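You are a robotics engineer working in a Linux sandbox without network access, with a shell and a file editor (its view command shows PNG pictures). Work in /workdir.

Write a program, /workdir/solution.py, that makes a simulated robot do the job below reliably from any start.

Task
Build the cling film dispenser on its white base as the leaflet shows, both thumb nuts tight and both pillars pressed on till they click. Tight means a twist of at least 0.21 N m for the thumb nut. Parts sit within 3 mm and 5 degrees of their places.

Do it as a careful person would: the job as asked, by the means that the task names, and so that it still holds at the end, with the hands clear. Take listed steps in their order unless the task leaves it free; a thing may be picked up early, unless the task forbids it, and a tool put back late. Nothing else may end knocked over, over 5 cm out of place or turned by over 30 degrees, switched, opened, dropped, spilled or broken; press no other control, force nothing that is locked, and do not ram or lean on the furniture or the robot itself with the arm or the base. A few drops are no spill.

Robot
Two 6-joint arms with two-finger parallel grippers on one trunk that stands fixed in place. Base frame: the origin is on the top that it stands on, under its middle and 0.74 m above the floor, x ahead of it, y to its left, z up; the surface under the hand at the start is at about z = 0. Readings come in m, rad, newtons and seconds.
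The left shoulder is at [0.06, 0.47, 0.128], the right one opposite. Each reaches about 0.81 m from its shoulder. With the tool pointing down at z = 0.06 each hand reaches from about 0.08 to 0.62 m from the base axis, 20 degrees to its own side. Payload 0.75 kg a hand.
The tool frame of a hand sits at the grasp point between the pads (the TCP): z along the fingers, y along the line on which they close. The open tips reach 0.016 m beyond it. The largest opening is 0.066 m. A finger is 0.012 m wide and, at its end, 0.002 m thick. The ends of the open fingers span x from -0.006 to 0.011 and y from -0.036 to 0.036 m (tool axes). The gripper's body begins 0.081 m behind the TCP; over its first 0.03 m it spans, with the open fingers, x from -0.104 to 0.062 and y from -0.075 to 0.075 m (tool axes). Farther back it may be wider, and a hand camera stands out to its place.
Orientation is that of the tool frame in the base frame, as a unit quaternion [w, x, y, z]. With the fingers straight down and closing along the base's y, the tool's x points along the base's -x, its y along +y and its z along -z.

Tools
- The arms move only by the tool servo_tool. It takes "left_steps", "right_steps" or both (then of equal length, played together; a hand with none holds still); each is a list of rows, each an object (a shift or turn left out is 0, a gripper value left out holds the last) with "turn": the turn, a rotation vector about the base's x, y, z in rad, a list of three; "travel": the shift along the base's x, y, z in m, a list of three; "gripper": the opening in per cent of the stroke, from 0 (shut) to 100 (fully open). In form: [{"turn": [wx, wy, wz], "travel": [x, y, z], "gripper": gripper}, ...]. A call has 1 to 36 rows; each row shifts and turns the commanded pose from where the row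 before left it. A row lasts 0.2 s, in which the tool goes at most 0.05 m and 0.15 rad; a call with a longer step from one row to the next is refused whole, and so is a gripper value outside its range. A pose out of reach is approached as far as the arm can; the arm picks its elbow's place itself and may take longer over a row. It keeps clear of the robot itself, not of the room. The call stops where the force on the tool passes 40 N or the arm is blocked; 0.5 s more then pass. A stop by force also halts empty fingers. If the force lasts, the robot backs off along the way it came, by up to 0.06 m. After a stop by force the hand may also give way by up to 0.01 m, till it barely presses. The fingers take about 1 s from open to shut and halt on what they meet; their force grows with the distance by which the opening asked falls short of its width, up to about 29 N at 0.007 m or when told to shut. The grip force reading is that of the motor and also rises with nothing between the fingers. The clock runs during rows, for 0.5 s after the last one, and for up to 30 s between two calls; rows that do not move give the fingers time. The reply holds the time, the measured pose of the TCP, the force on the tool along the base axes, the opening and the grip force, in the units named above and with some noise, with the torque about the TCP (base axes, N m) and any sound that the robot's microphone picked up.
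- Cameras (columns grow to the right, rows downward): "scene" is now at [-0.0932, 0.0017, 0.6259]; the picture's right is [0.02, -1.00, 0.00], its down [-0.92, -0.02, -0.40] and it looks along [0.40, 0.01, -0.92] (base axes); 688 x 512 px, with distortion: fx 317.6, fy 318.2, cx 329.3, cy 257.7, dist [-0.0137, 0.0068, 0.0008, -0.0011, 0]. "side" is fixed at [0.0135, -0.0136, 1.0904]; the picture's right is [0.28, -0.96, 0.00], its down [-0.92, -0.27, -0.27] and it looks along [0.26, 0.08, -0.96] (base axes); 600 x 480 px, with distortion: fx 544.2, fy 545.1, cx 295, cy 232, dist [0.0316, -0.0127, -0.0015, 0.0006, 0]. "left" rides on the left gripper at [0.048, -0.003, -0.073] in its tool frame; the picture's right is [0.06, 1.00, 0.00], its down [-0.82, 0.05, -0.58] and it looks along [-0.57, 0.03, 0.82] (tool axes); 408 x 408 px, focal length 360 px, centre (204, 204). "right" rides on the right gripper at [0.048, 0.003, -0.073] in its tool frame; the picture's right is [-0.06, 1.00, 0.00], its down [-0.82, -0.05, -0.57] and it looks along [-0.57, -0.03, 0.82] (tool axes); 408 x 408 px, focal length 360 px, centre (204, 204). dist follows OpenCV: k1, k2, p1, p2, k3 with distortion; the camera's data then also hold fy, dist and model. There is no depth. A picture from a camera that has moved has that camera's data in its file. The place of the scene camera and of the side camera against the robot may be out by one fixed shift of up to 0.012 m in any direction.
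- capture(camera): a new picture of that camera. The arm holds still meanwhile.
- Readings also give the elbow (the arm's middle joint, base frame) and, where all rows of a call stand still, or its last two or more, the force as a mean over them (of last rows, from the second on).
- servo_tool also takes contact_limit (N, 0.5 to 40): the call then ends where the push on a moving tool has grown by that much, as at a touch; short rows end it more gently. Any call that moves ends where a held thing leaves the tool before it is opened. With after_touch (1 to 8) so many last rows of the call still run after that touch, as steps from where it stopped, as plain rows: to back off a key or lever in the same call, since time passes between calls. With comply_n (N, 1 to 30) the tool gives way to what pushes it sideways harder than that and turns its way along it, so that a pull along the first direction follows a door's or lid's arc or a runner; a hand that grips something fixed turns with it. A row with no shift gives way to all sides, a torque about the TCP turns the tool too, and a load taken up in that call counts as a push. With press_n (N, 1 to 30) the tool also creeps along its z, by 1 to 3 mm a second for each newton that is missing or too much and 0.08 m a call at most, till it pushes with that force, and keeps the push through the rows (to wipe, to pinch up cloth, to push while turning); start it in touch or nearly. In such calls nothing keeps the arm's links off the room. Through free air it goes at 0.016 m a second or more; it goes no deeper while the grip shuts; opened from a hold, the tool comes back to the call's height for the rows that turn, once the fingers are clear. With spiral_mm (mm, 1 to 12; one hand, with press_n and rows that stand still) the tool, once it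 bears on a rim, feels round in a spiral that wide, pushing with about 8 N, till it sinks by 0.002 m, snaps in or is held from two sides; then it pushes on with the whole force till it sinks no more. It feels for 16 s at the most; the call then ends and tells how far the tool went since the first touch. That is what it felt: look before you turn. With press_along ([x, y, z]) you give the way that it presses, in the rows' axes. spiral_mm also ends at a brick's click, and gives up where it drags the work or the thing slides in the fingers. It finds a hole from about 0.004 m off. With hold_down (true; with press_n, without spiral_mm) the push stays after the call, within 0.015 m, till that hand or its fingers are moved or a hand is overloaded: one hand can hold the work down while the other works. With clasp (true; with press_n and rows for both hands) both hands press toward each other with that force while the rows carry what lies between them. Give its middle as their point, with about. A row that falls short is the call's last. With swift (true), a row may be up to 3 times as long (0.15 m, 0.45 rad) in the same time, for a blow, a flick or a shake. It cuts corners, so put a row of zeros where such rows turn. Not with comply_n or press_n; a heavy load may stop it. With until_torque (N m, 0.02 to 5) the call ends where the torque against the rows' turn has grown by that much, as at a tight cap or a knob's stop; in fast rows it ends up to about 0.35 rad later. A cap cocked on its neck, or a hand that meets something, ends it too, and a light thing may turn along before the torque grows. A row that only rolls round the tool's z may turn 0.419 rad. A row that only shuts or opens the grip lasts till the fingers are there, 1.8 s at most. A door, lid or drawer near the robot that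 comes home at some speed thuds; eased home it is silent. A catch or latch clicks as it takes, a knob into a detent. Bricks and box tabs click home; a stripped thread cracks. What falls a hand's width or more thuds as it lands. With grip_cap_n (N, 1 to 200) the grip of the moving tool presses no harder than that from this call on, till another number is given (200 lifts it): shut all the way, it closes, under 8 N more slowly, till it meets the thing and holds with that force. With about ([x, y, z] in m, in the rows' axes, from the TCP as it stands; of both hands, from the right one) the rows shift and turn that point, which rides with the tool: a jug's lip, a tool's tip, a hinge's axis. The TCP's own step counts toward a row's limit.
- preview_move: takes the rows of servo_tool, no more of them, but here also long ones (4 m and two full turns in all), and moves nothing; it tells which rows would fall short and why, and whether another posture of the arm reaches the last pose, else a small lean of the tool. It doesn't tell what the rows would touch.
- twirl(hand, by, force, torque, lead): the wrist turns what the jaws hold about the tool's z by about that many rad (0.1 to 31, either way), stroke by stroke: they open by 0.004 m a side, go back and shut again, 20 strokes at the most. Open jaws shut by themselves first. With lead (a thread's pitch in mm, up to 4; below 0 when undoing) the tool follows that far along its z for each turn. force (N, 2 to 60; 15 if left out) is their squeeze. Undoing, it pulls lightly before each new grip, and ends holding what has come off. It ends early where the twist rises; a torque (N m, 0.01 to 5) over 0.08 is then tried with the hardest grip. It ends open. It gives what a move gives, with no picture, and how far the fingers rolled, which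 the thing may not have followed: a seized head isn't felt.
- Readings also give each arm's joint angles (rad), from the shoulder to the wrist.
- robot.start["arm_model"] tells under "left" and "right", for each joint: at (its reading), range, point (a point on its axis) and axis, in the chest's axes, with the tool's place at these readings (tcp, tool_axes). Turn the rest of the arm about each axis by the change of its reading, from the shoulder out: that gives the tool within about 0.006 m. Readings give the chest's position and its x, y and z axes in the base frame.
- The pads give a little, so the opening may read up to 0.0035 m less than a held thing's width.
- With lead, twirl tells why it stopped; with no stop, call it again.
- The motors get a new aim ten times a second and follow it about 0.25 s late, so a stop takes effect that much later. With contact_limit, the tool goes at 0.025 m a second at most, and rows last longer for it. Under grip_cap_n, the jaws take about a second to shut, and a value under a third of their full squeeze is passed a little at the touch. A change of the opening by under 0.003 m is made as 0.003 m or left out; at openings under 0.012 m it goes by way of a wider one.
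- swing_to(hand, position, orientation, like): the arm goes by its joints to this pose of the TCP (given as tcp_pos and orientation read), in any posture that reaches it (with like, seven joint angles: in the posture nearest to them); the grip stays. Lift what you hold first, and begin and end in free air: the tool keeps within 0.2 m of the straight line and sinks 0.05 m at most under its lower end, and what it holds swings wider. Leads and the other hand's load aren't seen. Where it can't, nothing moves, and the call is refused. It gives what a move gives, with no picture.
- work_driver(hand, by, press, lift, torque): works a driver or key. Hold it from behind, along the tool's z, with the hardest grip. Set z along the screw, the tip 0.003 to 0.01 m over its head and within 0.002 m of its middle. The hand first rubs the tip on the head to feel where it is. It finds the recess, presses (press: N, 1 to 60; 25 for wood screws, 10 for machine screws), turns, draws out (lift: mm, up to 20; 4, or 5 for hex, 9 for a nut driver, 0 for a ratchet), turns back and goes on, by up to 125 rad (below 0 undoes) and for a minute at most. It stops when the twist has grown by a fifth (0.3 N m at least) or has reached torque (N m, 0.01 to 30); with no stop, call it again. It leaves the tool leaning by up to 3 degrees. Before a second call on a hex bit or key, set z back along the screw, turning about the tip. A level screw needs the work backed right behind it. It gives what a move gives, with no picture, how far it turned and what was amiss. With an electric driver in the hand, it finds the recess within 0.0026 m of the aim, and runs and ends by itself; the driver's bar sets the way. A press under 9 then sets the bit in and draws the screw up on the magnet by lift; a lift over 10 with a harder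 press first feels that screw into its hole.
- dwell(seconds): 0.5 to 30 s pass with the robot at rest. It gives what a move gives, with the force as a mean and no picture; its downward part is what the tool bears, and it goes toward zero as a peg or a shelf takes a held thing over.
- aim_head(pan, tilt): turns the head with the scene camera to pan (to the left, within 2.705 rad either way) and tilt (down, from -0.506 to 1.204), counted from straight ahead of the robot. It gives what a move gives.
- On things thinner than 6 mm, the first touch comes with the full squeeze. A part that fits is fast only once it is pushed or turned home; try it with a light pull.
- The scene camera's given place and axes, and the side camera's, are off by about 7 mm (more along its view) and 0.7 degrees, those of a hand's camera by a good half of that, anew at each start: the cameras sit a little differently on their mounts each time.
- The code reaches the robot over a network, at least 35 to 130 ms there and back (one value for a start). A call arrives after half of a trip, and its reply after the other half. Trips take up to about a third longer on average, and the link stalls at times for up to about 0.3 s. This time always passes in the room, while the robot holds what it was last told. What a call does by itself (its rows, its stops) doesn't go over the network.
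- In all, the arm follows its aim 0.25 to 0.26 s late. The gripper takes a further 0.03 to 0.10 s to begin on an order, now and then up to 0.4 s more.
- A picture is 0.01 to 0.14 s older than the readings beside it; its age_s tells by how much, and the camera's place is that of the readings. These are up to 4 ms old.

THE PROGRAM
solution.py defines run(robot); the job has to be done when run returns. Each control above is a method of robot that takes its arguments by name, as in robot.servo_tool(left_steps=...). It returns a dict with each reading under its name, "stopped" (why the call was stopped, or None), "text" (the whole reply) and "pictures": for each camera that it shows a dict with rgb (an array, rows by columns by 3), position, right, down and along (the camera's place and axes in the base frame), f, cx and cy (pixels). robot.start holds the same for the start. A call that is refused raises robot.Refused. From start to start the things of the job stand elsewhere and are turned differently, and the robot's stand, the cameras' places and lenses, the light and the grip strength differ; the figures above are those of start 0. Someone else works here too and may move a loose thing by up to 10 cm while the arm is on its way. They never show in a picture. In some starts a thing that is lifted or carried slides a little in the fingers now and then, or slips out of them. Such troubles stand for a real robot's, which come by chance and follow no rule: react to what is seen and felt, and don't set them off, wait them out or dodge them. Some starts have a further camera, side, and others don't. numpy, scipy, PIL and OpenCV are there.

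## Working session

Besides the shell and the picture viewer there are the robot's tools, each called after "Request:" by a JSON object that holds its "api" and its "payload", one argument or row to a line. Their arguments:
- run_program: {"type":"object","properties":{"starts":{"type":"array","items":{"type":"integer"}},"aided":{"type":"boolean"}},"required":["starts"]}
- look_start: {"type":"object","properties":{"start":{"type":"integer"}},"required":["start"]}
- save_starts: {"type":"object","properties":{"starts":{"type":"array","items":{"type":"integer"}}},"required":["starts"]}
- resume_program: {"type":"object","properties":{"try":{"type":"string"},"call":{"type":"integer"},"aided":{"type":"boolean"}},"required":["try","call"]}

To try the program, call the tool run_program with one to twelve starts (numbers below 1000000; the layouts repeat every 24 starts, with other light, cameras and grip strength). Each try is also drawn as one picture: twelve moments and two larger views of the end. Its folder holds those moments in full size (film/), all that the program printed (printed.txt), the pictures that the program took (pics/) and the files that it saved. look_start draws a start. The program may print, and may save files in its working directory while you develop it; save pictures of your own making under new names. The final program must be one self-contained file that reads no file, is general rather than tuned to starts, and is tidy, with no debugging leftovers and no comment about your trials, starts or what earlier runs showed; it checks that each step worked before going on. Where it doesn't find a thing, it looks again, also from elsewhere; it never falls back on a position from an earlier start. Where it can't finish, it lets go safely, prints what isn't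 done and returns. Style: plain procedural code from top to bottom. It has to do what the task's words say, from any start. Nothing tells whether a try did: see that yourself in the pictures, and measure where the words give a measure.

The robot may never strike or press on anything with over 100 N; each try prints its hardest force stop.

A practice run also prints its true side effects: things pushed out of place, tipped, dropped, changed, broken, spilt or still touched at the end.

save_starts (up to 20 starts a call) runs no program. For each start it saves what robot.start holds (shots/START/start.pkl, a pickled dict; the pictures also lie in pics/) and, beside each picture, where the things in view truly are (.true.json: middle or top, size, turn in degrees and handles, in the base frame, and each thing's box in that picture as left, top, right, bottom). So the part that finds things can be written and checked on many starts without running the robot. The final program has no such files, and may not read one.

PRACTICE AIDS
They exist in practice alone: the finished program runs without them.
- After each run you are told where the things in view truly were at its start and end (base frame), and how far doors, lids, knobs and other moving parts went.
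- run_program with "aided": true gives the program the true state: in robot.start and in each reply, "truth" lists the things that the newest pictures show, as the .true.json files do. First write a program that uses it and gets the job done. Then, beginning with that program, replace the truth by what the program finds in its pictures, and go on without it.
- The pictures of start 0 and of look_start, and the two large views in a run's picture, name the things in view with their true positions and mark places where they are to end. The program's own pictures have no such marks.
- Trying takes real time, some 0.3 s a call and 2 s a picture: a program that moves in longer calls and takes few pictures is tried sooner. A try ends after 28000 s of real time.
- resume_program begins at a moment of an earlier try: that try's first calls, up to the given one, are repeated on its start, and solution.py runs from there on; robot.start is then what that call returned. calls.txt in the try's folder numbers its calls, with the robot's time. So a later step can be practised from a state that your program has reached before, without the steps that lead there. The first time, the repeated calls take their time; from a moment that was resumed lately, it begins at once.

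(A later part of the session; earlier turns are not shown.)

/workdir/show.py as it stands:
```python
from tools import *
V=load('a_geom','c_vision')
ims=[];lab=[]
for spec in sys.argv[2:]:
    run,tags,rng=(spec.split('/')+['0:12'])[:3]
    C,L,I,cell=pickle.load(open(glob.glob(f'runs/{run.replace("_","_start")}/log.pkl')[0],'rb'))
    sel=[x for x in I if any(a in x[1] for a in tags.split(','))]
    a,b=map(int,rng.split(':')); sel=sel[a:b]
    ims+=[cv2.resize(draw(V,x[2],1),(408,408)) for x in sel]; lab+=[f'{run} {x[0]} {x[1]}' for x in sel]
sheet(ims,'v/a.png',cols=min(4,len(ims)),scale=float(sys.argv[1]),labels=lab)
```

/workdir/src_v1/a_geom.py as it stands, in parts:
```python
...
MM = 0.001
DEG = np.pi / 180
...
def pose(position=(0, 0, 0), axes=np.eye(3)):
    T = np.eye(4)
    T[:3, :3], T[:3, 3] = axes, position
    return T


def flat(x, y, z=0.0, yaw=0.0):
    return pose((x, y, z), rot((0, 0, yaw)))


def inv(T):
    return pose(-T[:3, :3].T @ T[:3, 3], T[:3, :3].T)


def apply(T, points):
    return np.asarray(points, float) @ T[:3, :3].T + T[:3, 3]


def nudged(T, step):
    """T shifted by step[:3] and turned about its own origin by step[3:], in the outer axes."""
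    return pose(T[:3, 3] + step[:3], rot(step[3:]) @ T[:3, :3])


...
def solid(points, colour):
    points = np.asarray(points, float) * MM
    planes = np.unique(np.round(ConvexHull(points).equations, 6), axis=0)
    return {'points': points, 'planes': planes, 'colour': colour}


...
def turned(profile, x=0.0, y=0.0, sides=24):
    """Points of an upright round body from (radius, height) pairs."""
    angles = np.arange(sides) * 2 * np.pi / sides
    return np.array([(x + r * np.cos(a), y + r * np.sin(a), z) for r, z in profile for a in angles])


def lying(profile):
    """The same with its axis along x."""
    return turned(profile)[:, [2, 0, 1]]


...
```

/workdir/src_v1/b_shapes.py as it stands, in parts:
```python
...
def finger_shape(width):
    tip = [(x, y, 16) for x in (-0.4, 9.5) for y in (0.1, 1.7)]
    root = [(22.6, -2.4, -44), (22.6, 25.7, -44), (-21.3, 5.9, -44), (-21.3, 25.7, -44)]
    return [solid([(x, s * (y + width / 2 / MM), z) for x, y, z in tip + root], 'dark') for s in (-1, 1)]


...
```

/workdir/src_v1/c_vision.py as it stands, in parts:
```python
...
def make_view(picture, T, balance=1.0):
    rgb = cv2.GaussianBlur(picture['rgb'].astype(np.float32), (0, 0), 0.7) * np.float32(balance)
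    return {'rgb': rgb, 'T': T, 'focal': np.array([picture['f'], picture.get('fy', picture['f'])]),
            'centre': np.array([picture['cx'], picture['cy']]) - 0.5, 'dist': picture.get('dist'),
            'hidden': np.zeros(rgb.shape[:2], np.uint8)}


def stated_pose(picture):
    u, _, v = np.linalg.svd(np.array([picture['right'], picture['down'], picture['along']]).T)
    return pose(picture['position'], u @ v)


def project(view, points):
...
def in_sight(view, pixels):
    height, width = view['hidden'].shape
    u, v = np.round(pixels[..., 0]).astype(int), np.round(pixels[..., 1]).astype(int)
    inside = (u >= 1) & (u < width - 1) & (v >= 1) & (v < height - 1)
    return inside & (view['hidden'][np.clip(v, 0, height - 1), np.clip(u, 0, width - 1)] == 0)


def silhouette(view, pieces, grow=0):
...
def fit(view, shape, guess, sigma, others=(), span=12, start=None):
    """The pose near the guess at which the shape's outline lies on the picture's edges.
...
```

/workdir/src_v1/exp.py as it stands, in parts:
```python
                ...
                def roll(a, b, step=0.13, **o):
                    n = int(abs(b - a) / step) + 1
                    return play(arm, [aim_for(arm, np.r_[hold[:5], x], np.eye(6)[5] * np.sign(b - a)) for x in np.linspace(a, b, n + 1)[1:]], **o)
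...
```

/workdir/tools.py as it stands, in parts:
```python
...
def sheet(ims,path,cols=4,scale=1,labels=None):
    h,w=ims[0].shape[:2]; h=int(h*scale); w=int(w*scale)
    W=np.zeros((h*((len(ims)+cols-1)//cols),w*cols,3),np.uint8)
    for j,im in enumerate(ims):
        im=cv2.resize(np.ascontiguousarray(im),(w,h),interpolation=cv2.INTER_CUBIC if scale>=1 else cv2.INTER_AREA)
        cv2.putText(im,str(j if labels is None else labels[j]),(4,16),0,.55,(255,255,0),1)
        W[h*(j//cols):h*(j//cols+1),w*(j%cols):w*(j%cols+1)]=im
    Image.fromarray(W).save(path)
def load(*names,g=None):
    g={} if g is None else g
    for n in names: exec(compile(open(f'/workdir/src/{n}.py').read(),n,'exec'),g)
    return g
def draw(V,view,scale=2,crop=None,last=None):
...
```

```bash
cd /workdir; grep -E "held|SLID" runs/013_start5/printed.txt | cut -c1-150 | tail -42; python show.py 0.8 "013_5/held bracket,slid bracket,locate bracket/0:16"
```

```text
   >> 109 servo_tool ['stopped in row 8 (right hand): the held thing left the tool; the commanded pose is now the measured one']
STOPPED stopped in row 8 (right hand): the held thing left the tool; the commanded pose is now the measured one
  held bracket 0.91 [-0.05 -0.09  0.5 ] [ 0.26  0.16 -0.04] loose 0.91 [-0.37 -0.1   0.59] [ 0.27  0.33 -0.01] w 5.5
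  held bracket 0.93 [ 0.3   0.05 -0.31] [0.1  0.34 0.03] loose 0.93 [ 0.7   0.06 -0.49] [0.05 0.28 0.01] w 5.5
  held nut 0.78 [ 0.07 -0.13  0.68] [ 0.18 -0.27  0.01] loose 0.90 [ 0.13 -0.08  1.02] [ 0.17 -2.5  -0.22] w 27.6
SLID
  held nut 0.89 [-0.02 -0.02 -0.02] [ 0.09 -0.12 -0.1 ] loose 0.89 [-0.   -0.02 -0.02] [ 0.08 -0.27 -0.1 ] w 27.6
  held nut 0.85 [ 0.04 -0.02 -0.04] [ 0.08 -0.02 -0.09] loose 0.83 [ 0.06 -0.02 -0.07] [ 0.08  0.02 -0.08] w 27.6
  held nut 0.67 [ 0.38 -0.19  0.7 ] [ 0.33 -0.45 -0.06] loose 0.77 [-0.26 -0.02  1.99] [-0.09 -2.53 -0.36] w 27.6
SLID
  held nut 0.81 [ 0.01 -0.01 -0.04] [-0.07  0.04 -0.48] loose 0.81 [ 0.01 -0.01 -0.06] [-0.08  0.08 -0.49] w 27.6
  held nut 0.79 [ 0.05 -0.06  0.11] [-0.12 -0.39 -0.15] loose 0.86 [ 0.62 -0.04 -0.21] [ 0.02 -2.35 -0.35] w 27.6
  held nut 0.78 [ 0.01 -0.11  1.02] [ 0.08 -0.63 -0.15] loose 0.79 [ 0.46 -0.11  0.75] [ 0.08 -3.55 -0.19] w 28.3
  held nut 0.71 [-0.22 -0.    0.38] [ 0.05 -0.43 -0.19] loose 0.85 [ 0.37 -0.04 -0.12] [-0.18 -2.86  0.  ] w 28.1
SLID
  held pillar 0.84 [ 0.02 -0.34  0.39] [-0.27 -0.02  0.3 ] loose 0.79 [-0.53 -0.34  0.94] [-0.3   0.82  0.41] w 18.5
  held pillar 0.90 [-0.01  0.02  0.38] [ 0.19  0.21 -0.19] loose 0.90 [-1.12 -0.01  1.38] [ 0.16  2.25 -0.11] w 18.5
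  held pillar 0.88 [-0.12 -0.23  0.41] [0.07 0.02 0.  ] loose 0.89 [-0.89 -0.26  1.42] [0.01 0.62 0.01] w 18.5
  held pillar 0.79 [-0.07  0.01  0.21] [-0.    0.27  0.05] loose 0.82 [-0.62 -0.    0.9 ] [-0.07  0.67  0.04] w 18.5
  held ring 0.75 [-0.08 -0.09  0.13] [ 0.27 -0.34 -0.11] loose 0.66 [-2.03  0.04  2.79] [ 0.1  -1.58  0.26] w 25.2
  held ring 0.79 [ 0.27  0.18 -0.01] [ 0.06 -0.46  0.14] loose 0.79 [0.26 0.17 0.03] [ 0.07 -0.5   0.13] w 25.2
  held roller 0.79 [-0.06 -0.15  0.25] [ 0.04 -0.03  0.55] loose 0.77 [-0.11 -0.13  0.35] [ 0.06 -0.09  0.57] w 22.8
  held roller 0.48 [ 0.11  1.14 -0.56] [-0.16  0.6   0.81] loose 0.65 [-0.85  0.36 -3.83] [-0.04  2.89  0.17] w 22.8
SLID
  held roller 0.67 [-0.05 -1.09  0.73] [-0.05 -0.3  -0.86] loose 0.78 [ 0.68 -0.33  3.99] [ 0.05 -2.72 -0.28] w 22.8
SLID
  held roller 0.80 [0.01 0.01 0.03] [ 0.03 -0.02 -0.01] loose 0.80 [0.04 0.02 0.08] [ 0.04 -0.07  0.  ] w 22.8
  held roller 0.46 [-0.01  1.13 -0.61] [-0.15  0.36  0.83] loose 0.62 [-0.97  0.33 -3.89] [-0.03  2.69  0.21] w 22.8
SLID
  held roller 0.70 [-0.13 -1.04  0.83] [-0.07 -0.37 -0.86] loose 0.78 [ 0.67 -0.33  3.86] [ 0.06 -2.71 -0.3 ] w 22.8
SLID
  held roller 0.78 [0.01 0.   0.02] [ 0.04 -0.   -0.01] loose 0.78 [0.03 0.01 0.04] [ 0.04 -0.02 -0.01] w 22.8
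  held roller 0.48 [ 0.04  1.06 -0.56] [-0.14  0.52  0.85] loose 0.65 [-0.96  0.33 -3.59] [-0.03  2.69  0.26] w 22.8
SLID
  held roller 0.64 [-0.18  0.02  0.27] [ 0.03  0.03 -0.29] loose 0.64 [-0.5   0.02  0.39] [ 0.05 -0.   -0.3 ] w 22.8
  held roller 0.62 [-0.05  0.03  0.17] [0.07 0.16 0.1 ] loose 0.62 [-0.16  0.03  0.21] [0.08 0.17 0.1 ] w 22.8
  held rod 0.99 [-0.05  0.05  0.02] [-0.02 -0.13 -0.11] loose 0.97 [-0.27  0.05  0.08] [-0.02 -0.1  -0.12] w 11.8
  held rod 0.97 [-0.03  0.05  0.01] [-0.01 -0.21  0.09] loose 0.97 [ 0.37  0.05 -0.09] [ 0.   -0.29  0.11] w 11.8
  held rod 0.97 [0.17 0.07 1.5 ] [-0.12  0.21 -0.2 ] loose 0.96 [-0.49  0.1   1.84] [-0.03  0.24 -0.2 ] w 12.0
  held rod 0.98 [0.13 0.05 0.4 ] [-0.02 -0.13  0.09] loose 0.97 [1.14 0.04 0.36] [ 0.   -0.47  0.13] w 12.0
  held film 0.65 [-0.02  0.04  0.11] [-0.04 -0.13 -0.2 ] loose 0.66 [-1.11 -1.18 -2.22] [ 0.11  1.61 -1.12] w 59.3
  held film 0.61 [-0.01  1.26 -1.  ] [-0.09  1.18  1.24] loose 0.67 [-0.92  0.54 -2.15] [-0.1   2.26  0.68] w 59.3
```

View /workdir/v/a.png

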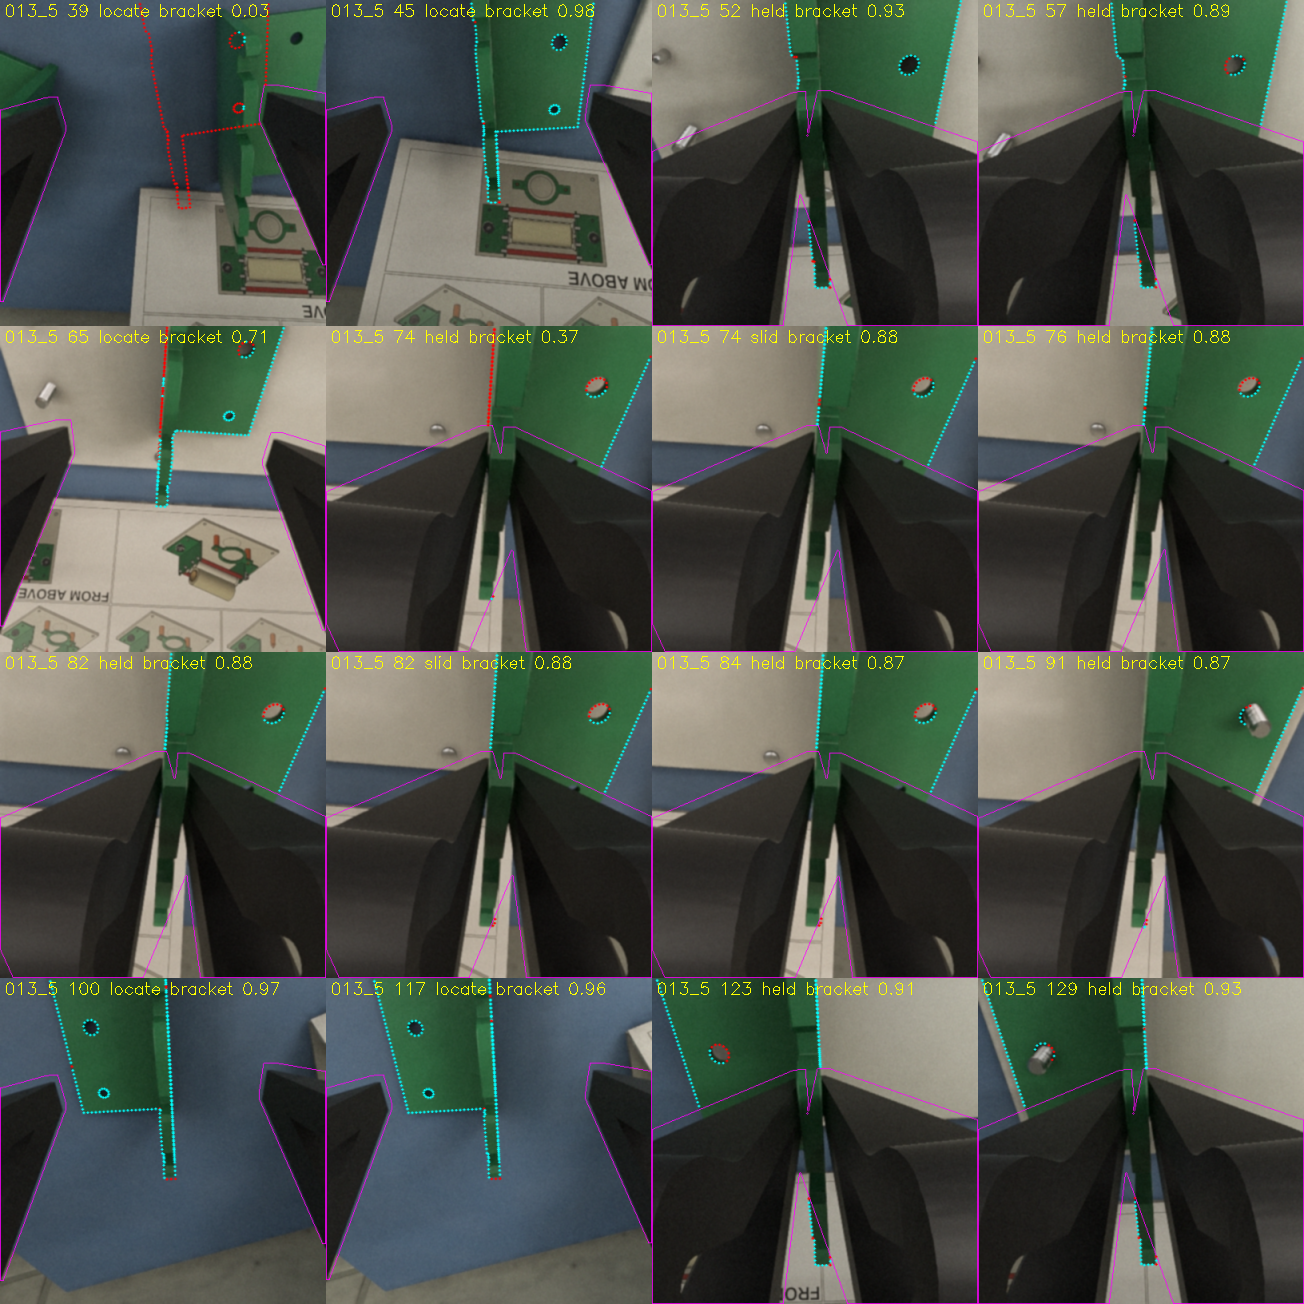

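```bash
cd /workdir; python - <<'E'
from tools import *
C,L,I,cell=pickle.load(open('runs/013_start5/log.pkl','rb'))
for i in range(104,116):
    n,kw,r=C[i]
    print(i,n,{k:(len(v) if isinstance(v,list) else v) for k,v in kw.items()},r.get('right_tcp_pos'),r.get('right_width'),r.get('time'),r.get('stopped'),[x for x in r['text'].split('\n') if 'heard' in x])
print(C[109][2]['text'])
E
tail -5 runs/013_start5/printed.txt
```

```text
104 servo_tool {'right_steps': 3} [0.4434, -0.3402, 0.0766] 0.0185 231.7 None []
105 servo_tool {'right_steps': 3} [0.4434, -0.3411, 0.0759] 0.0185 232.8 None []
106 servo_tool {'right_steps': 3} [0.443, -0.3398, 0.072] 0.0185 234.0 None []
107 servo_tool {'right_steps': 3} [0.4442, -0.3397, 0.073] 0.0185 235.1 None []
108 servo_tool {'right_steps': 3} [0.4436, -0.3407, 0.0731] 0.0055 236.7 None []
109 servo_tool {'right_steps': 10} [0.4436, -0.3398, 0.1162] 0.0 239.1 stopped in row 8 (right hand): the held thing left the tool; the commanded pose is now the measured one []
110 servo_tool {'right_steps': 2} [0.4441, -0.3387, 0.1164] 0.0 240.1 None []
111 servo_tool {'right_steps': 3} [0.4443, -0.3388, 0.1168] 0.011 241.4 None []
112 servo_tool {'right_steps': 12} [0.4453, -0.3372, 0.1848] 0.011 244.4 None []
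113 servo_tool {'right_steps': 3} [0.4457, -0.3369, 0.1849] 0.066 246.1 None []
114 servo_tool {'right_steps': 18} [0.3151, -0.4783, 0.256] 0.066 250.2 None []
115 capture {'camera': 'scene'} None None None None []
time: 239.1
left_tcp_pos: [0.3011, 0.4593, 0.2514]
left_orientation: [0.008, -0.009, 1.0, 0.003]
left_wrist_force: [0.8, 0.1, -0.2]
left_moment: [-0.04, -0.03, -0.03]
left_width: 0.066
left_gripper_force: 0.0
left_joint angles: [0.049, -0.394, 0.0, 1.888, -0.005, 1.634, 0.065]
left_elbow: [0.0, 0.473, 0.4279]
right_tcp_pos: [0.4436, -0.3398, 0.1162]
right_orientation: [0.0, 0.194, 0.981, 0.028]
right_wrist_force: [1.5, 0.2, 0.0]
right_moment: [-0.03, -0.06, -0.02]
right_width: 0.0
right_gripper_force: 23.0
right_joint angles: [0.302, 0.19, 0.0, 1.705, 0.054, 1.218, 0.674]
right_elbow: [0.17, -0.436, 0.4111]
right joints allow a turn about the tool's z of: [2.269, -3.665]
chest position: [0.0002, -0.0001, 0.128]
chest axes: [[1.0, 0.0, 0.0], [0.0, 1.0, 0.0], [0.0, 0.0, 1.0]]
head pan, tilt: [0.007, 0.932]
stopped in row 8 (right hand): the held thing left the tool; the commanded pose is now the measured one
  held film 0.61 [-0.01  1.26 -1.  ] [-0.09  1.18  1.24] loose 0.67 [-0.92  0.54 -2.15] [-0.1   2.26  0.68] w 59.3
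  at bottom [ 2.84 -0.49  0.28] [ 0.77 -0.34 -1.35]
  seated film 1.00 [ 0.2  -0.31 -0.42] [ 0.1  -0.01 -0.21] sd [ 1.07  0.88  1.69 20.68 27.71 15.16]
Done: film roll
The dispenser is built.
```

```bash
cd /workdir; python show.py 1.0 "013_1/ film/0:8" "013_6/ film/0:4"; grep -A14 "carry.*film" runs/013_start1/printed.txt | cut -c1-170;  grep -A14 "carry.*film" runs/013_start6/printed.txt | cut -c1-170
```

```text
carry left film cost 5.7  lean 20.0 q [ 0.47  0.08  2.18  0.4   0.77 -1.33] [ 1.03  0.66  1.   -0.    1.12 -0.57] 654
  locate film 0.87 [ 1.47  0.49 -0.65] [ 0.07 -0.01 -0.09] sd [0.12 0.28 0.39]
  locate film 0.86 [-0.19 -0.01 -0.97] [-0.04  0.01 -0.1 ] sd [0.05 0.5  0.15]
  gripped film w 59.8 [0.42 0.13 0.48] [0.16 0.06 0.22]
  held film 1.00 [-0.05 -0.01 -0.13] [-0.   -0.2   0.04] loose 1.00 [ 0.32 -0.01 -0.15] [-0.01 -0.32  0.04] w 59.8
  base left 0.00 [0. 0. 0.] [0. 0. 0.]
   lower 5.0 [-0.3   1.13  3.6 ] [ 0.25 -0.03 -0.16]
   lower -3.0 [ 0.75 -0.56 -1.38] [-0.16 -0.26 -0.06]
  held film 1.00 [0.06 0.02 0.1 ] [-0.05  0.15 -0.03] loose 1.00 [0.2  0.02 0.02] [-0.05  0.15 -0.03] w 59.8
  at bottom [ 0.8  -0.54 -1.48] [-0.02 -0.29  0.01]
  seated film 0.60 [ 0.76 -0.72 -0.75] [ 0.49 -0.18  0.08] sd [ 0.82  0.9   1.48 20.2  27.12 11.49]
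Done: film roll
The dispenser is built.
carry left film cost 5.1  lean 20.0 q [ 0.28  0.06  2.21  0.52  0.74 -1.39] [ 1.01  0.62  1.06  0.1   1.06 -0.59] 607
  locate film 0.90 [ 2.1  -1.11 -0.56] [ 0.04 -0.01 -0.16] sd [0.12 0.29 0.37]
  locate film 0.91 [-0.14 -0.17 -1.11] [-0.2   0.   -0.06] sd [0.09 0.44 0.14]
  gripped film w 59.8 [0.65 0.62 0.04] [ 0.07 -0.12  0.36]
  held film 1.00 [ 0.02 -0.1  -0.02] [ 0.08 -0.03  0.38] loose 1.00 [ 0.6  -0.1  -0.03] [ 0.08 -0.22  0.37] w 59.8
  base left 0.00 [0. 0. 0.] [0. 0. 0.]
   lower 5.0 [-0.74  0.61  5.45] [ 0.01 -0.04 -0.01]
   lower -3.0 [ 0.01  0.15 -0.13] [-0.21  0.02 -0.08]
  held film 1.00 [0.08 0.   0.14] [-0.01  0.21 -0.02] loose 1.00 [0.24 0.   0.13] [-0.01  0.16 -0.02] w 59.8
  at bottom [ 0.03  0.18 -0.28] [-0.02  0.02 -0.03]
  seated film 0.62 [ 0.44  0.65 -0.83] [0.25 0.04 0.19] sd [ 0.83  0.97  1.55 20.93 27.61 11.76]
Done: film roll
The dispenser is built.
```

View /workdir/v/a.png

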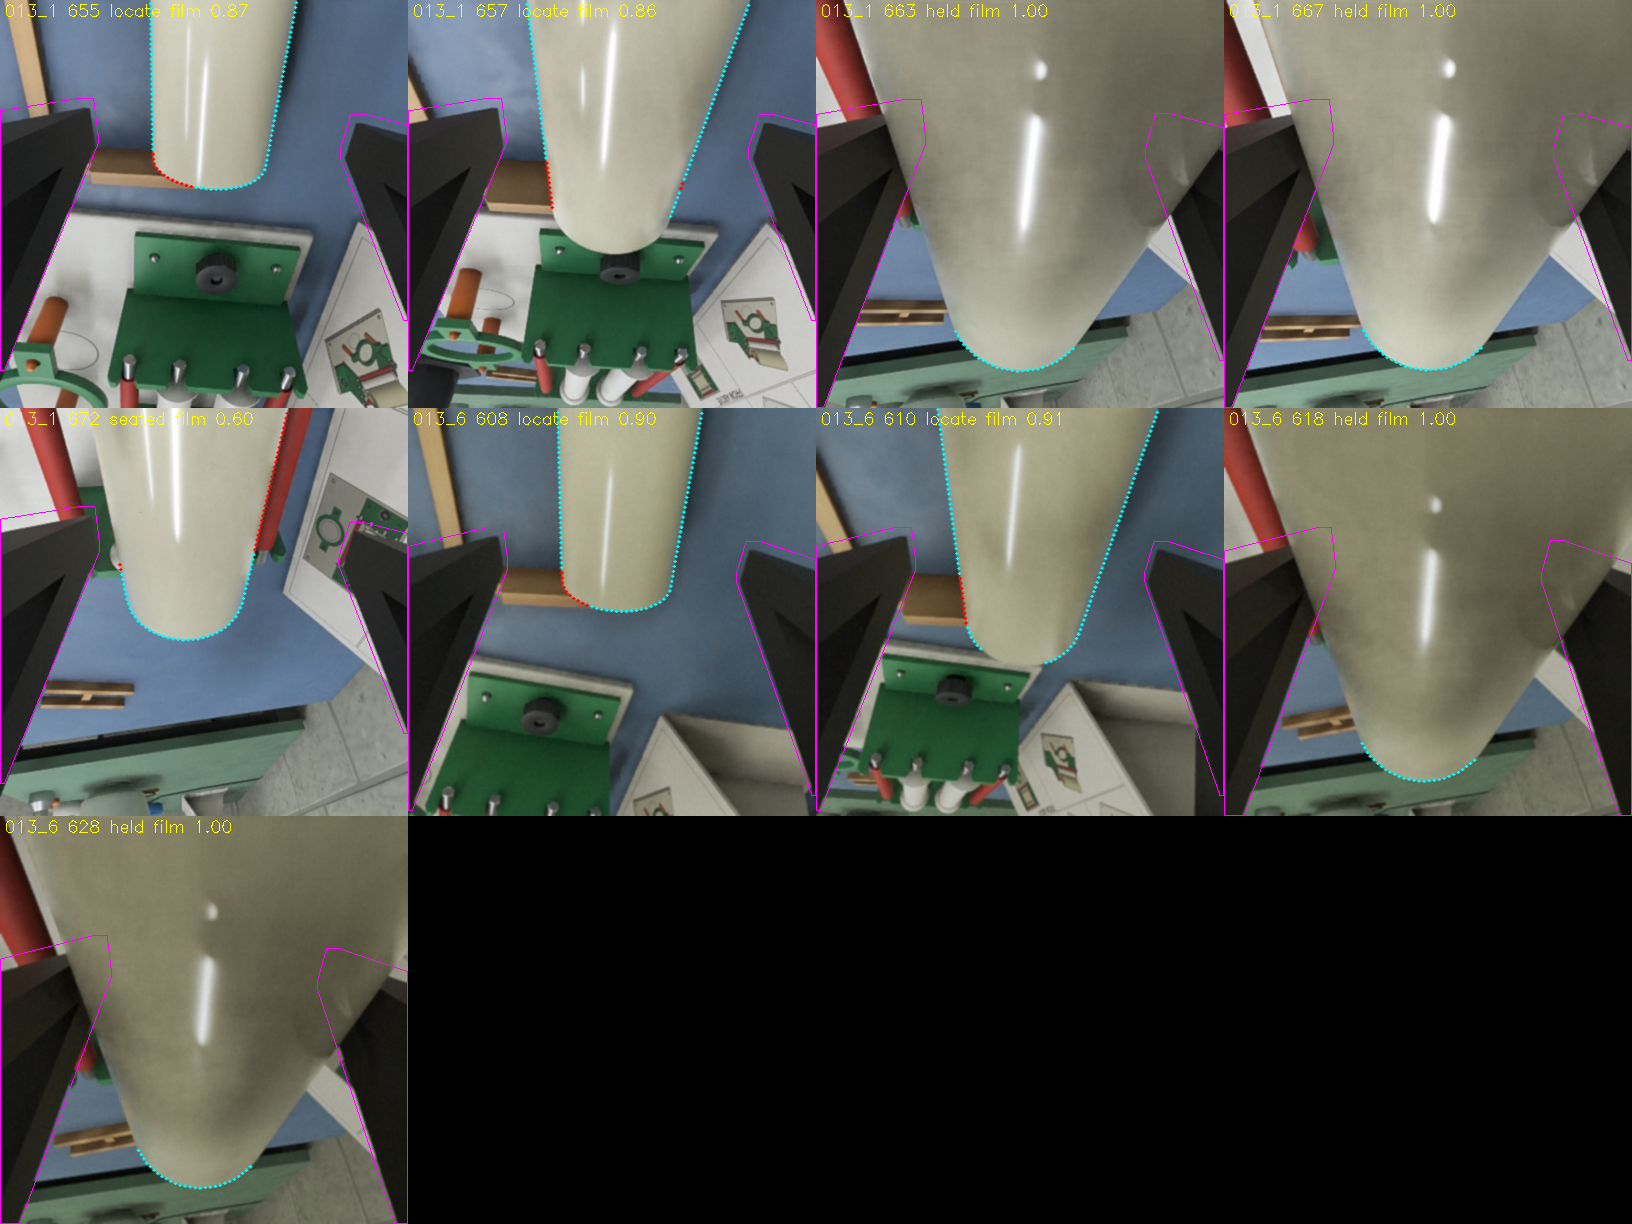

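```bash
cd /workdir; python - <<'E'
from tools import *
ims=[];lab=[]
for i in range(24):
    j=json.load(open(f'shots/{i}/pics/000_left.true.json')) if glob.glob(f'shots/{i}/pics/000_left.true.json') else None
    for side in ('left','right'):
        f=glob.glob(f'shots/{i}/pics/*{side}.true.json')
        if not f: continue
        for t in json.load(open(f[0]))['things']:
            if 'film' in t['name'] and 'box' in t:
                b=t['box']
                if b[0]>3 and b[2]<404 and b[1]>3:
                    S=pickle.load(open(f'shots/{i}/start.pkl','rb'))
                    rgb=S['pictures'][side]['rgb']
                    cx,cy=(b[0]+b[2])//2,(b[1]+b[3])//2
                    c=cv2.getRectSubPix(np.ascontiguousarray(rgb),(220,120),(float(cx),float(cy)))
                    ims.append(c);lab.append(f'{i} {side}')
print(lab)
sheet(ims[:8],'v/a.png',cols=2,scale=3.3,labels=lab)
E
```

```text
['0 left', '2 left', '3 left', '5 left', '7 left', '8 left', '9 left', '10 left', '13 left', '14 left', '15 left', '20 left', '21 left', '22 left', '23 left']
```

View /workdir/v/a.png

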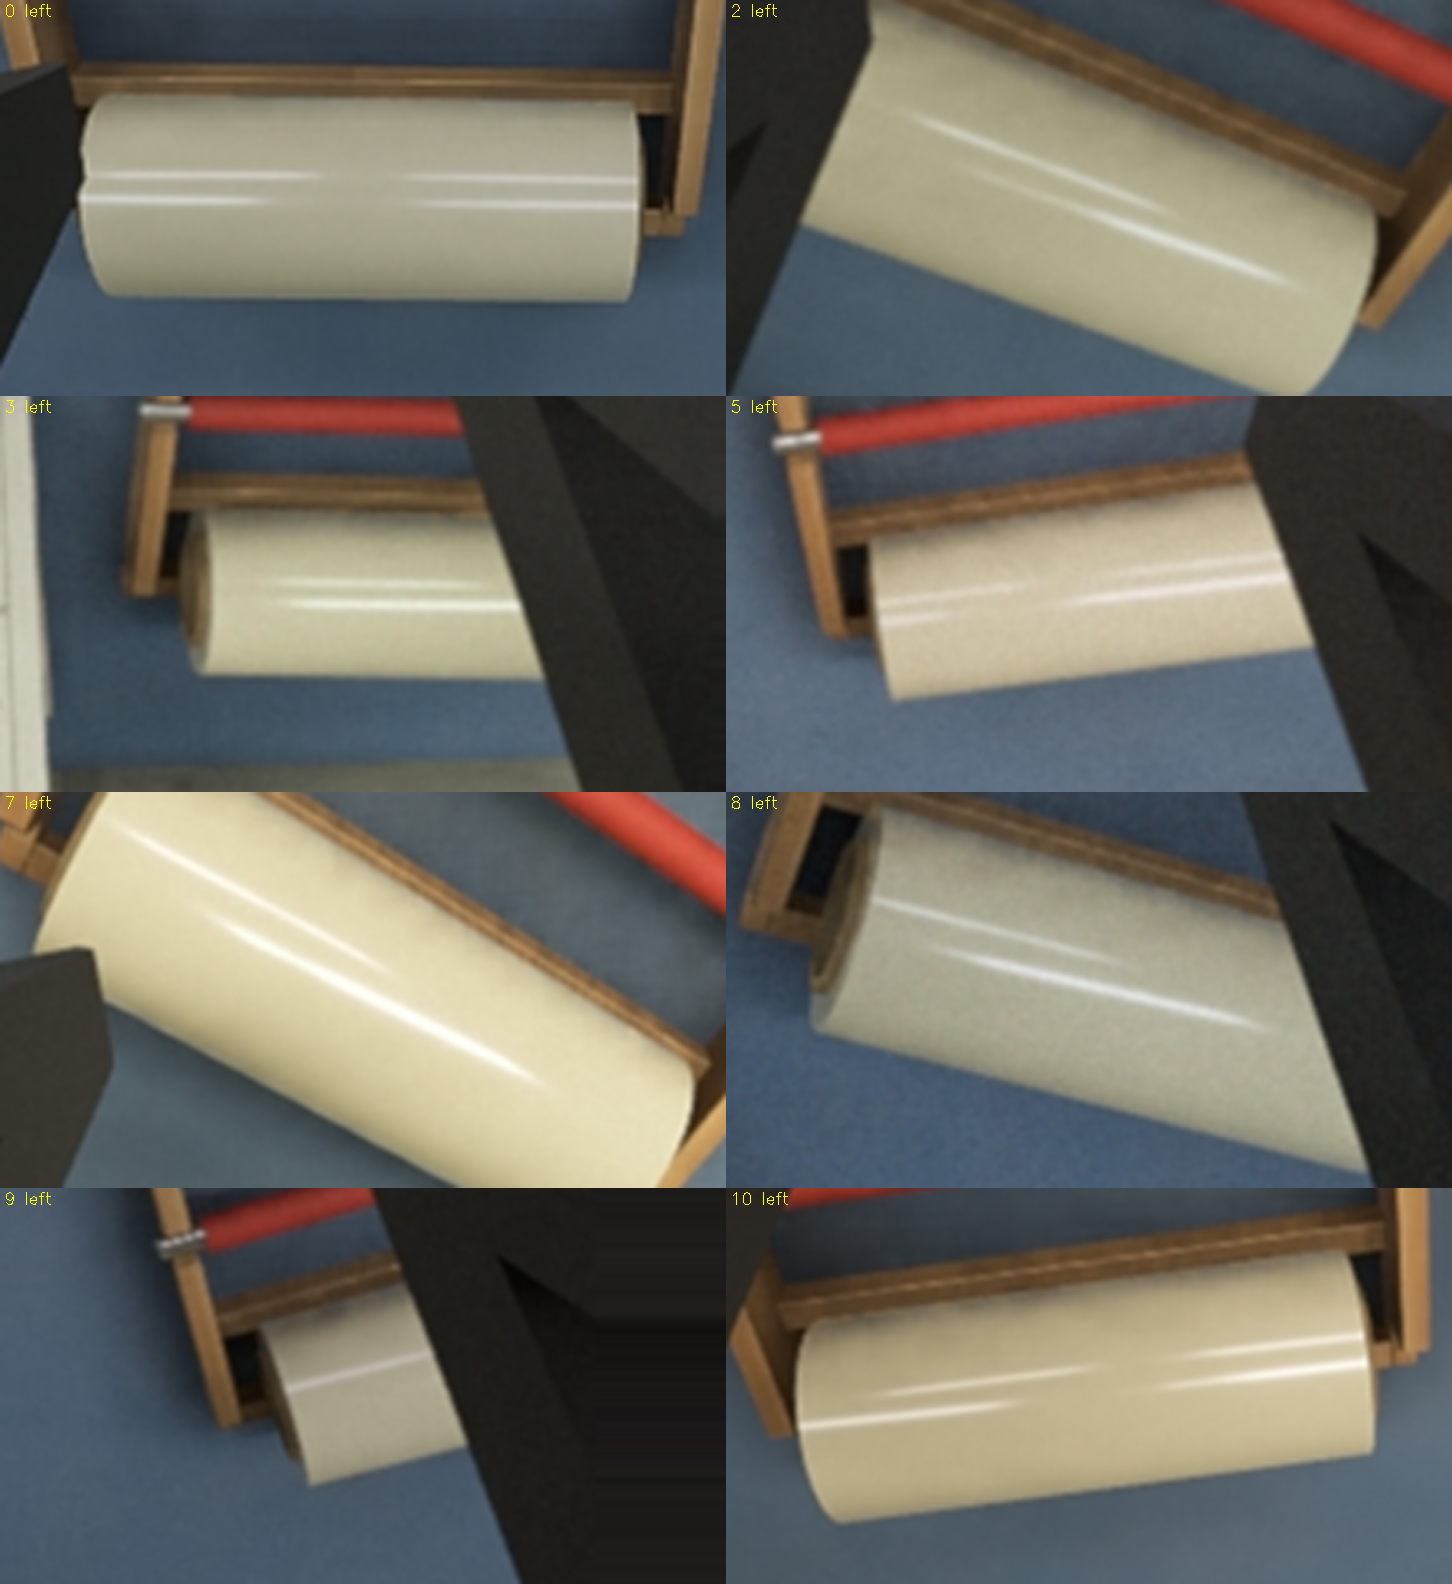

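```bash
cd /workdir; cat > an15.py <<'E'
from tools import *
V=load('a_geom','b_shapes','c_vision'); globals().update(V)
np.set_printoptions(precision=2,suppress=True,linewidth=200)
def shp(kind,h):
    if kind=='film': return [solid(lying([(30,-h),(30,h)]),'pale')]
    if kind=='rod': return [solid(lying([(6.5,-h),(6.5,h)]),'red')]
    return [solid(lying([(12, -h+5), (12, h-5)]), 'white')]+ [solid(lying([(14, (h-5) * s), (17, (h-1.7) * s), (17, h * s)]), 'white') for s in (-1, 1)]
for i in range(24):
    S=pickle.load(open(f'shots/{i}/start.pkl','rb'))
    for cam in ('left',):
        th=json.load(open(glob.glob(f'shots/{i}/pics/*{cam}.true.json')[0]))['things']
        p=S['pictures'][cam]; view=make_view(p,stated_pose(p))
        h=dict(view,T=inv(pose(S[cam+'_tcp_pos'],Rotation.from_quat(np.roll(S[cam+'_orientation'],-1)).as_matrix()))@view['T'])
        view['hidden']=silhouette(h,finger_shape(.066),grow=8)
        out=[]
        for t in th:
            kind={'narrow film roll':'film','guide rod':'rod','roller':'roller'}.get(t['name'])
            if not kind or 'box' not in t: continue
            T=flat(*t['centre'],t['yaw']*DEG); h0={'film':78,'rod':88.5,'roller':88}[kind]
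            ends=project(view,apply(T,[(h0*MM+.004,0,0),(-h0*MM-.004,0,0)]))
            if not in_sight(view,ends).all(): continue
            res=[]
            for hh in np.arange(h0-4,h0+4.1,1):
                F,share,_=fit(view,shp(kind,hh),T,[.01,.01,.02,1e-3,.005,.05],span=20)
                res.append((hh,(F[2,3]-T[2,3])*1000,share,np.sqrt(np.mean(np.clip(view['last'][5],-1.5,1.5)**2))))
            res=np.array(res)
            if res[:,2].max()>.6: out.append('%s dz@%s=%s best %.0f'%(kind,h0,res[4,1].round(1),res[res[:,3].argmin(),0])+' slope %.1f'%((res[5,1]-res[3,1])/2))
        print(i,out)
E
python an15.py
```

```text
0 ['roller dz@88=-0.0 best 84 slope -3.5', 'rod dz@88.5=-15.9 best 92 slope 2.0']
1 []
2 ['roller dz@88=3.0 best 87 slope -2.6', 'rod dz@88.5=-0.8 best 84 slope -2.5']
3 []
4 []
5 ['roller dz@88=3.2 best 87 slope -3.5', 'roller dz@88=3.8 best 88 slope -3.6']
6 []
7 ['film dz@78=24.8 best 79 slope 0.1']
8 []
9 []
10 ['roller dz@88=5.9 best 88 slope -2.8', 'film dz@78=44.1 best 79 slope -0.0']
11 []
12 []
13 []
14 []
15 ['roller dz@88=0.4 best 92 slope -0.4', 'roller dz@88=-0.6 best 91 slope -1.3']
16 []
17 []
18 []
19 []
20 []
21 ['roller dz@88=0.9 best 88 slope -3.3', 'rod dz@88.5=-3.3 best 88 slope 0.7', 'film dz@78=48.8 best 80 slope -16.9']
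22 ['roller dz@88=-4.8 best 92 slope -3.4', 'roller dz@88=-7.2 best 90 slope -3.3', 'rod dz@88.5=-26.0 best 88 slope -2.9', 'film dz@78=36.5 best 74 slope 23.1']
23 ['rod dz@88.5=-0.7 best 92 slope -3.3']
```

```bash
cd /workdir; cat > an16.py <<'E'
from tools import *
V=load('a_geom','b_shapes','c_vision'); globals().update(V)
np.set_printoptions(precision=2,suppress=True,linewidth=200)
old=V['colour_score']
def cs(rgb,c):
    if c=='film': return np.log(np.minimum(rgb[...,0],rgb[...,1])+10)/0.35
    return old(rgb,c)
V['colour_score']=cs
ims=[]
for i in (0,7,10,21,22):
    S=pickle.load(open(f'shots/{i}/start.pkl','rb')); cam='left'
    th=json.load(open(glob.glob(f'shots/{i}/pics/*{cam}.true.json')[0]))['things']
    p=S['pictures'][cam]; view=make_view(p,stated_pose(p))
    h=dict(view,T=inv(pose(S[cam+'_tcp_pos'],Rotation.from_quat(np.roll(S[cam+'_orientation'],-1)).as_matrix()))@view['T'])
    view['hidden']=silhouette(h,finger_shape(.066),grow=6)
    t=[t for t in th if 'film' in t['name']][0]
    T=flat(*t['centre'],t['yaw']*DEG); res=[]
    for hh in np.arange(74,81,1.):
        sh=[solid(turned([(30,-hh),(30,hh)],sides=64)[:,[2,0,1]],'film')]
        F,share,_=max([fit(view,sh,T,[.02,.02,.02,1e-3,.01,.05],span=16,start=nudged(T,np.array([x,y,0,0,0,0]))) for x in (-.012,0,.012) for y in (-.012,0,.012)],key=lambda e:e[1])
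        fit(view,sh,T,[.02,.02,.02,1e-3,.01,.05],span=3,start=F)
        res.append((hh,(F[2,3]-T[2,3])*1000,share,np.sqrt(np.mean(np.clip(view['last'][5],-1.,1.)**2))))
        if hh==77: ims.append(draw(V,view,2))
    print(i);print(np.array(res).T)
sheet(ims,'v/a.png',cols=3,scale=.7)
E
python an16.py
```

```text
0
[[74.   75.   76.   77.   78.   79.   80.  ]
 [-5.92 -6.06 -5.9  -6.08 -6.28 -6.08 -6.08]
 [ 0.97  0.97  0.99  0.99  1.    1.    1.  ]
 [ 0.21  0.24  0.21  0.2   0.18  0.17  0.17]]
7
[[74.   75.   76.   77.   78.   79.   80.  ]
 [ 0.46  2.19  2.44  0.03 -2.89 -6.36  0.31]
 [ 0.85  0.87  0.99  0.98  0.98  0.85  0.85]
 [ 0.41  0.43  0.38  0.28  0.43  0.55  0.44]]
10
[[74.   75.   76.   77.   78.   79.   80.  ]
 [16.21 12.5   8.87  6.36  3.94  1.64 -0.25]
 [ 0.69  0.78  0.89  0.99  0.99  0.99  0.93]
 [ 0.67  0.67  0.58  0.45  0.36  0.44  0.58]]
21
[[74.   75.   76.   77.   78.   79.   80.  ]
 [ 0.14  1.    3.43  1.01 -1.78 -4.89 -8.6 ]
 [ 0.87  0.86  0.99  1.    0.99  0.99  0.94]
 [ 0.34  0.39  0.42  0.29  0.32  0.5   0.65]]
22
[[ 74.    75.    76.    77.    78.    79.    80.  ]
 [-13.23  -4.24  -7.99 -10.73 -13.46 -16.27 -19.28]
 [  0.67   0.79   0.99   1.     0.99   0.99   0.91]
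 [  0.57   0.62   0.49   0.33   0.31   0.44   0.6 ]]
```

```bash
cd /workdir; grep -A42 -m1 "carry.*roller" runs/013_start5/printed.txt | grep -v "  base " | cut -c1-150; grep -A60 "Done: far roller" runs/013_start5/printed.txt | grep -v "  base " | head -42 | cut -c1-150; python show.py 1.0 "013_5/held roller,slid roller/0:8"
```

```text
carry left roller cost 0.5  lean 0.0 q [ 0.34  0.04  2.23 -0.01  0.86 -1.  ] [ 0.97  0.59  1.2  -0.16  1.25 -0.55] 615
  locate roller 1.00 [-0.05 -1.21  1.22] [-0.08 -0.04  0.21] sd [0.17 0.51 0.69]
  locate roller 1.00 [-0.2   0.35 -0.25] [ 0.26  0.11 -0.07] sd [0.1  0.39 0.33]
  gripped roller w 22.8 [0.63 0.04 0.37] [-0.02 -0.61  0.79]
  held roller 0.79 [-0.06 -0.15  0.25] [ 0.04 -0.03  0.55] loose 0.77 [-0.11 -0.13  0.35] [ 0.06 -0.09  0.57] w 22.8
   lower 23.0 [-0.21  2.28 20.8 ] [0.27 0.28 0.08]
   lower 14.0 [-1.52  1.89 10.86] [0.44 0.22 0.02]
   lower 5.0 [-0.38  2.32  2.4 ] [ 0.28  0.11 -0.22]
   lower -3.0 [-0.05  1.43  0.19] [ 0.01 -0.2  -0.44]
  held roller 0.48 [ 0.11  1.14 -0.56] [-0.16  0.6   0.81] loose 0.65 [-0.85  0.36 -3.83] [-0.04  2.89  0.17] w 22.8
SLID
  at bottom [-0.35  0.93  4.02] [ 2.88 -0.26 -0.1 ]
  held roller 0.67 [-0.05 -1.09  0.73] [-0.05 -0.3  -0.86] loose 0.78 [ 0.68 -0.33  3.99] [ 0.05 -2.72 -0.28] w 22.8
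SLID
  held roller 0.80 [0.01 0.01 0.03] [ 0.03 -0.02 -0.01] loose 0.80 [0.04 0.02 0.08] [ 0.04 -0.07  0.  ] w 22.8
   lower 23.0 [-1.    0.99 19.28] [ 0.31  0.03 -0.24]
   lower 14.0 [ 1.11  0.7  16.74] [0.06 0.01 0.03]
   lower 5.0 [-0.21  1.41  4.45] [ 0.18  0.03 -0.16]
   lower -3.0 [ 0.   -0.04  0.22] [ 0.11 -0.05 -0.35]
  held roller 0.46 [-0.01  1.13 -0.61] [-0.15  0.36  0.83] loose 0.62 [-0.97  0.33 -3.89] [-0.03  2.69  0.21] w 22.8
SLID
  at bottom [-0.35 -0.67  4.11] [ 2.79 -0.1  -0.08]
  held roller 0.70 [-0.13 -1.04  0.83] [-0.07 -0.37 -0.86] loose 0.78 [ 0.67 -0.33  3.86] [ 0.06 -2.71 -0.3 ] w 22.8
SLID
  held roller 0.78 [0.01 0.   0.02] [ 0.04 -0.   -0.01] loose 0.78 [0.03 0.01 0.04] [ 0.04 -0.02 -0.01] w 22.8
   lower 23.0 [ 0.01  0.21 22.81] [0.09 0.08 0.02]
   lower 14.0 [ 0.64  0.42 13.29] [ 0.16 -0.1   0.24]
   lower 5.0 [0.68 1.47 2.97] [ 0.41 -0.02 -0.18]
   lower -3.0 [ 1.08  0.18 -0.06] [-0.01 -0.34 -0.2 ]
  held roller 0.48 [ 0.04  1.06 -0.56] [-0.14  0.52  0.85] loose 0.65 [-0.96  0.33 -3.59] [-0.03  2.69  0.26] w 22.8
SLID
  at bottom [-0.32 -0.45  3.54] [ 2.69 -0.39  0.02]
  seated roller 0.85 [0.18 1.07 0.13] [-0.3   0.13 -0.52] sd [ 0.19  0.88  0.9  15.74 32.6   3.26]
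Done: far roller
survey rod(460,402,101) rod(290,366,101) fil(528,426,102) rol(404,392,101)
carry left roller cost 0.6  lean 0.0 q [ 0.24  0.19  2.02 -0.01  0.92 -1.1 ] [ 1.04  0.51  1.34 -0.17  1.21 -0.47] 670
  locate roller 1.00 [-0.52 -1.74  0.99] [-0.06 -0.03  0.2 ] sd [0.16 0.51 0.67]
  locate roller 0.99 [ 0.    0.27 -0.18] [ 0.16  0.1  -0.09] sd [0.09 0.39 0.32]
Done: far roller
survey rod(460,402,101) rod(290,366,101) fil(528,426,102) rol(404,392,101)
carry left roller cost 0.6  lean 0.0 q [ 0.24  0.19  2.02 -0.01  0.92 -1.1 ] [ 1.04  0.51  1.34 -0.17  1.21 -0.47] 670
  locate roller 1.00 [-0.52 -1.74  0.99] [-0.06 -0.03  0.2 ] sd [0.16 0.51 0.67]
  locate roller 0.99 [ 0.    0.27 -0.18] [ 0.16  0.1  -0.09] sd [0.09 0.39 0.32]
  gripped roller w 22.8 [-0.17  0.15 -0.14] [ 0.09  0.29 -0.26]
  held roller 0.64 [-0.18  0.02  0.27] [ 0.03  0.03 -0.29] loose 0.64 [-0.5   0.02  0.39] [ 0.05 -0.   -0.3 ] w 22.8
   lower 23.0 [-1.   -0.2  21.92] [ 0.18  0.19 -0.14]
   lower 14.0 [ 0.07  1.33 12.76] [0.26 0.27 0.17]
   lower 5.0 [ 0.21 -0.23  4.95] [-0.   -0.04 -0.11]
   lower -3.0 [-0.3   0.26  0.26] [-0.15 -0.23 -0.28]
  held roller 0.62 [-0.05  0.03  0.17] [0.07 0.16 0.1 ] loose 0.62 [-0.16  0.03  0.21] [0.08 0.17 0.1 ] w 22.8
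  at bottom [-0.23  0.2   0.1 ] [ 0.02 -0.16 -0.34]
  seated roller 0.99 [0.31 0.53 0.35] [-0.42  0.17 -0.49] sd [ 0.16  0.88  0.82 14.9  32.83  2.9 ]
Done: near roller
survey rod(459,402,101) rod(291,366,101) fil(528,426,102)
carry left rod cost 4.3  lean 10.0 q [ 0.34 -0.13  2.45  0.21  0.73 -1.16] [ 0.82  0.65  1.09  0.11  1.27 -0.77] 700
  locate rod 0.99 [-1.   -0.62 -1.17] [0.08 0.03 0.22] sd [0.21 0.75 0.95]
  locate rod 1.00 [ 0.2  -0.1   0.02] [-0.14 -0.02  0.02] sd [0.11 0.45 0.49]
  gripped rod w 11.8 [ 0.39 -0.1  -0.3 ] [ 0.04  0.18 -0.1 ]
  held rod 0.99 [-0.05  0.05  0.02] [-0.02 -0.13 -0.11] loose 0.97 [-0.27  0.05  0.08] [-0.02 -0.1  -0.12] w 11.8
   lower 12.5 [-1.82  0.22 11.9 ] [ 0.33  0.22 -0.17]
   lower 3.5 [-0.14 -0.36  5.19] [-0.1   0.   -0.15]
   lower -3.0 [-0.3   0.19 -1.82] [-0.03 -0.15 -0.22]
  held rod 0.97 [-0.03  0.05  0.01] [-0.01 -0.21  0.09] loose 0.97 [ 0.37  0.05 -0.09] [ 0.   -0.29  0.11] w 11.8
  at bottom [-0.24  0.14 -1.82] [-0.24 -0.17 -0.31]
  seated rod 0.98 [-0.39  0.62 -2.7 ] [-0.78  0.09 -0.49] sd [ 0.07  1.5   0.96 18.21 34.65  1.82]
Done: far rod
survey rod(460,404,101) fil(529,427,102)
carry left rod cost 2.2  lean 0.0 q [ 0.18  0.33  1.8  -0.01  1.   -1.17] [ 1.1   0.46  1.42 -0.18  1.18 -0.41] 729
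  locate rod 0.96 [-1.17 -2.11 -0.99] [0.05 0.02 0.41] sd [0.21 0.76 0.96]
  locate rod 0.98 [-0.07 -0.18 -0.62] [-0.15 -0.01 -0.05] sd [0.11 0.44 0.5 ]
  gripped rod w 12.0 [ 0.07 -0.1   0.58] [ 0.18  0.04 -0.33]
  held rod 0.97 [0.17 0.07 1.5 ] [-0.12  0.21 -0.2 ] loose 0.96 [-0.49  0.1   1.84] [-0.03  0.24 -0.2 ] w 12.0
   lower 12.5 [ 0.5  -0.38 10.9 ] [ 0.17  0.   -0.31]
   lower 3.5 [ 0.59 -1.35  2.27] [-0.22 -0.13 -0.36]
   lower -3.0 [ 0.96 -1.28 -0.97] [-0.17 -0.2  -0.46]
  held rod 0.98 [0.13 0.05 0.4 ] [-0.02 -0.13  0.09] loose 0.97 [1.14 0.04 0.36] [ 0.   -0.47  0.13] w 12.0
  at bottom [ 1.11 -1.21 -1.35] [-0.29 -0.22 -0.57]
  seated rod 1.00 [ 1.11 -1.08 -2.33] [-1.61 -0.21 -0.89] sd [ 0.13  1.36  0.9  17.71 34.68  2.88]
Done: near rod
survey fil(528,429,101)
```

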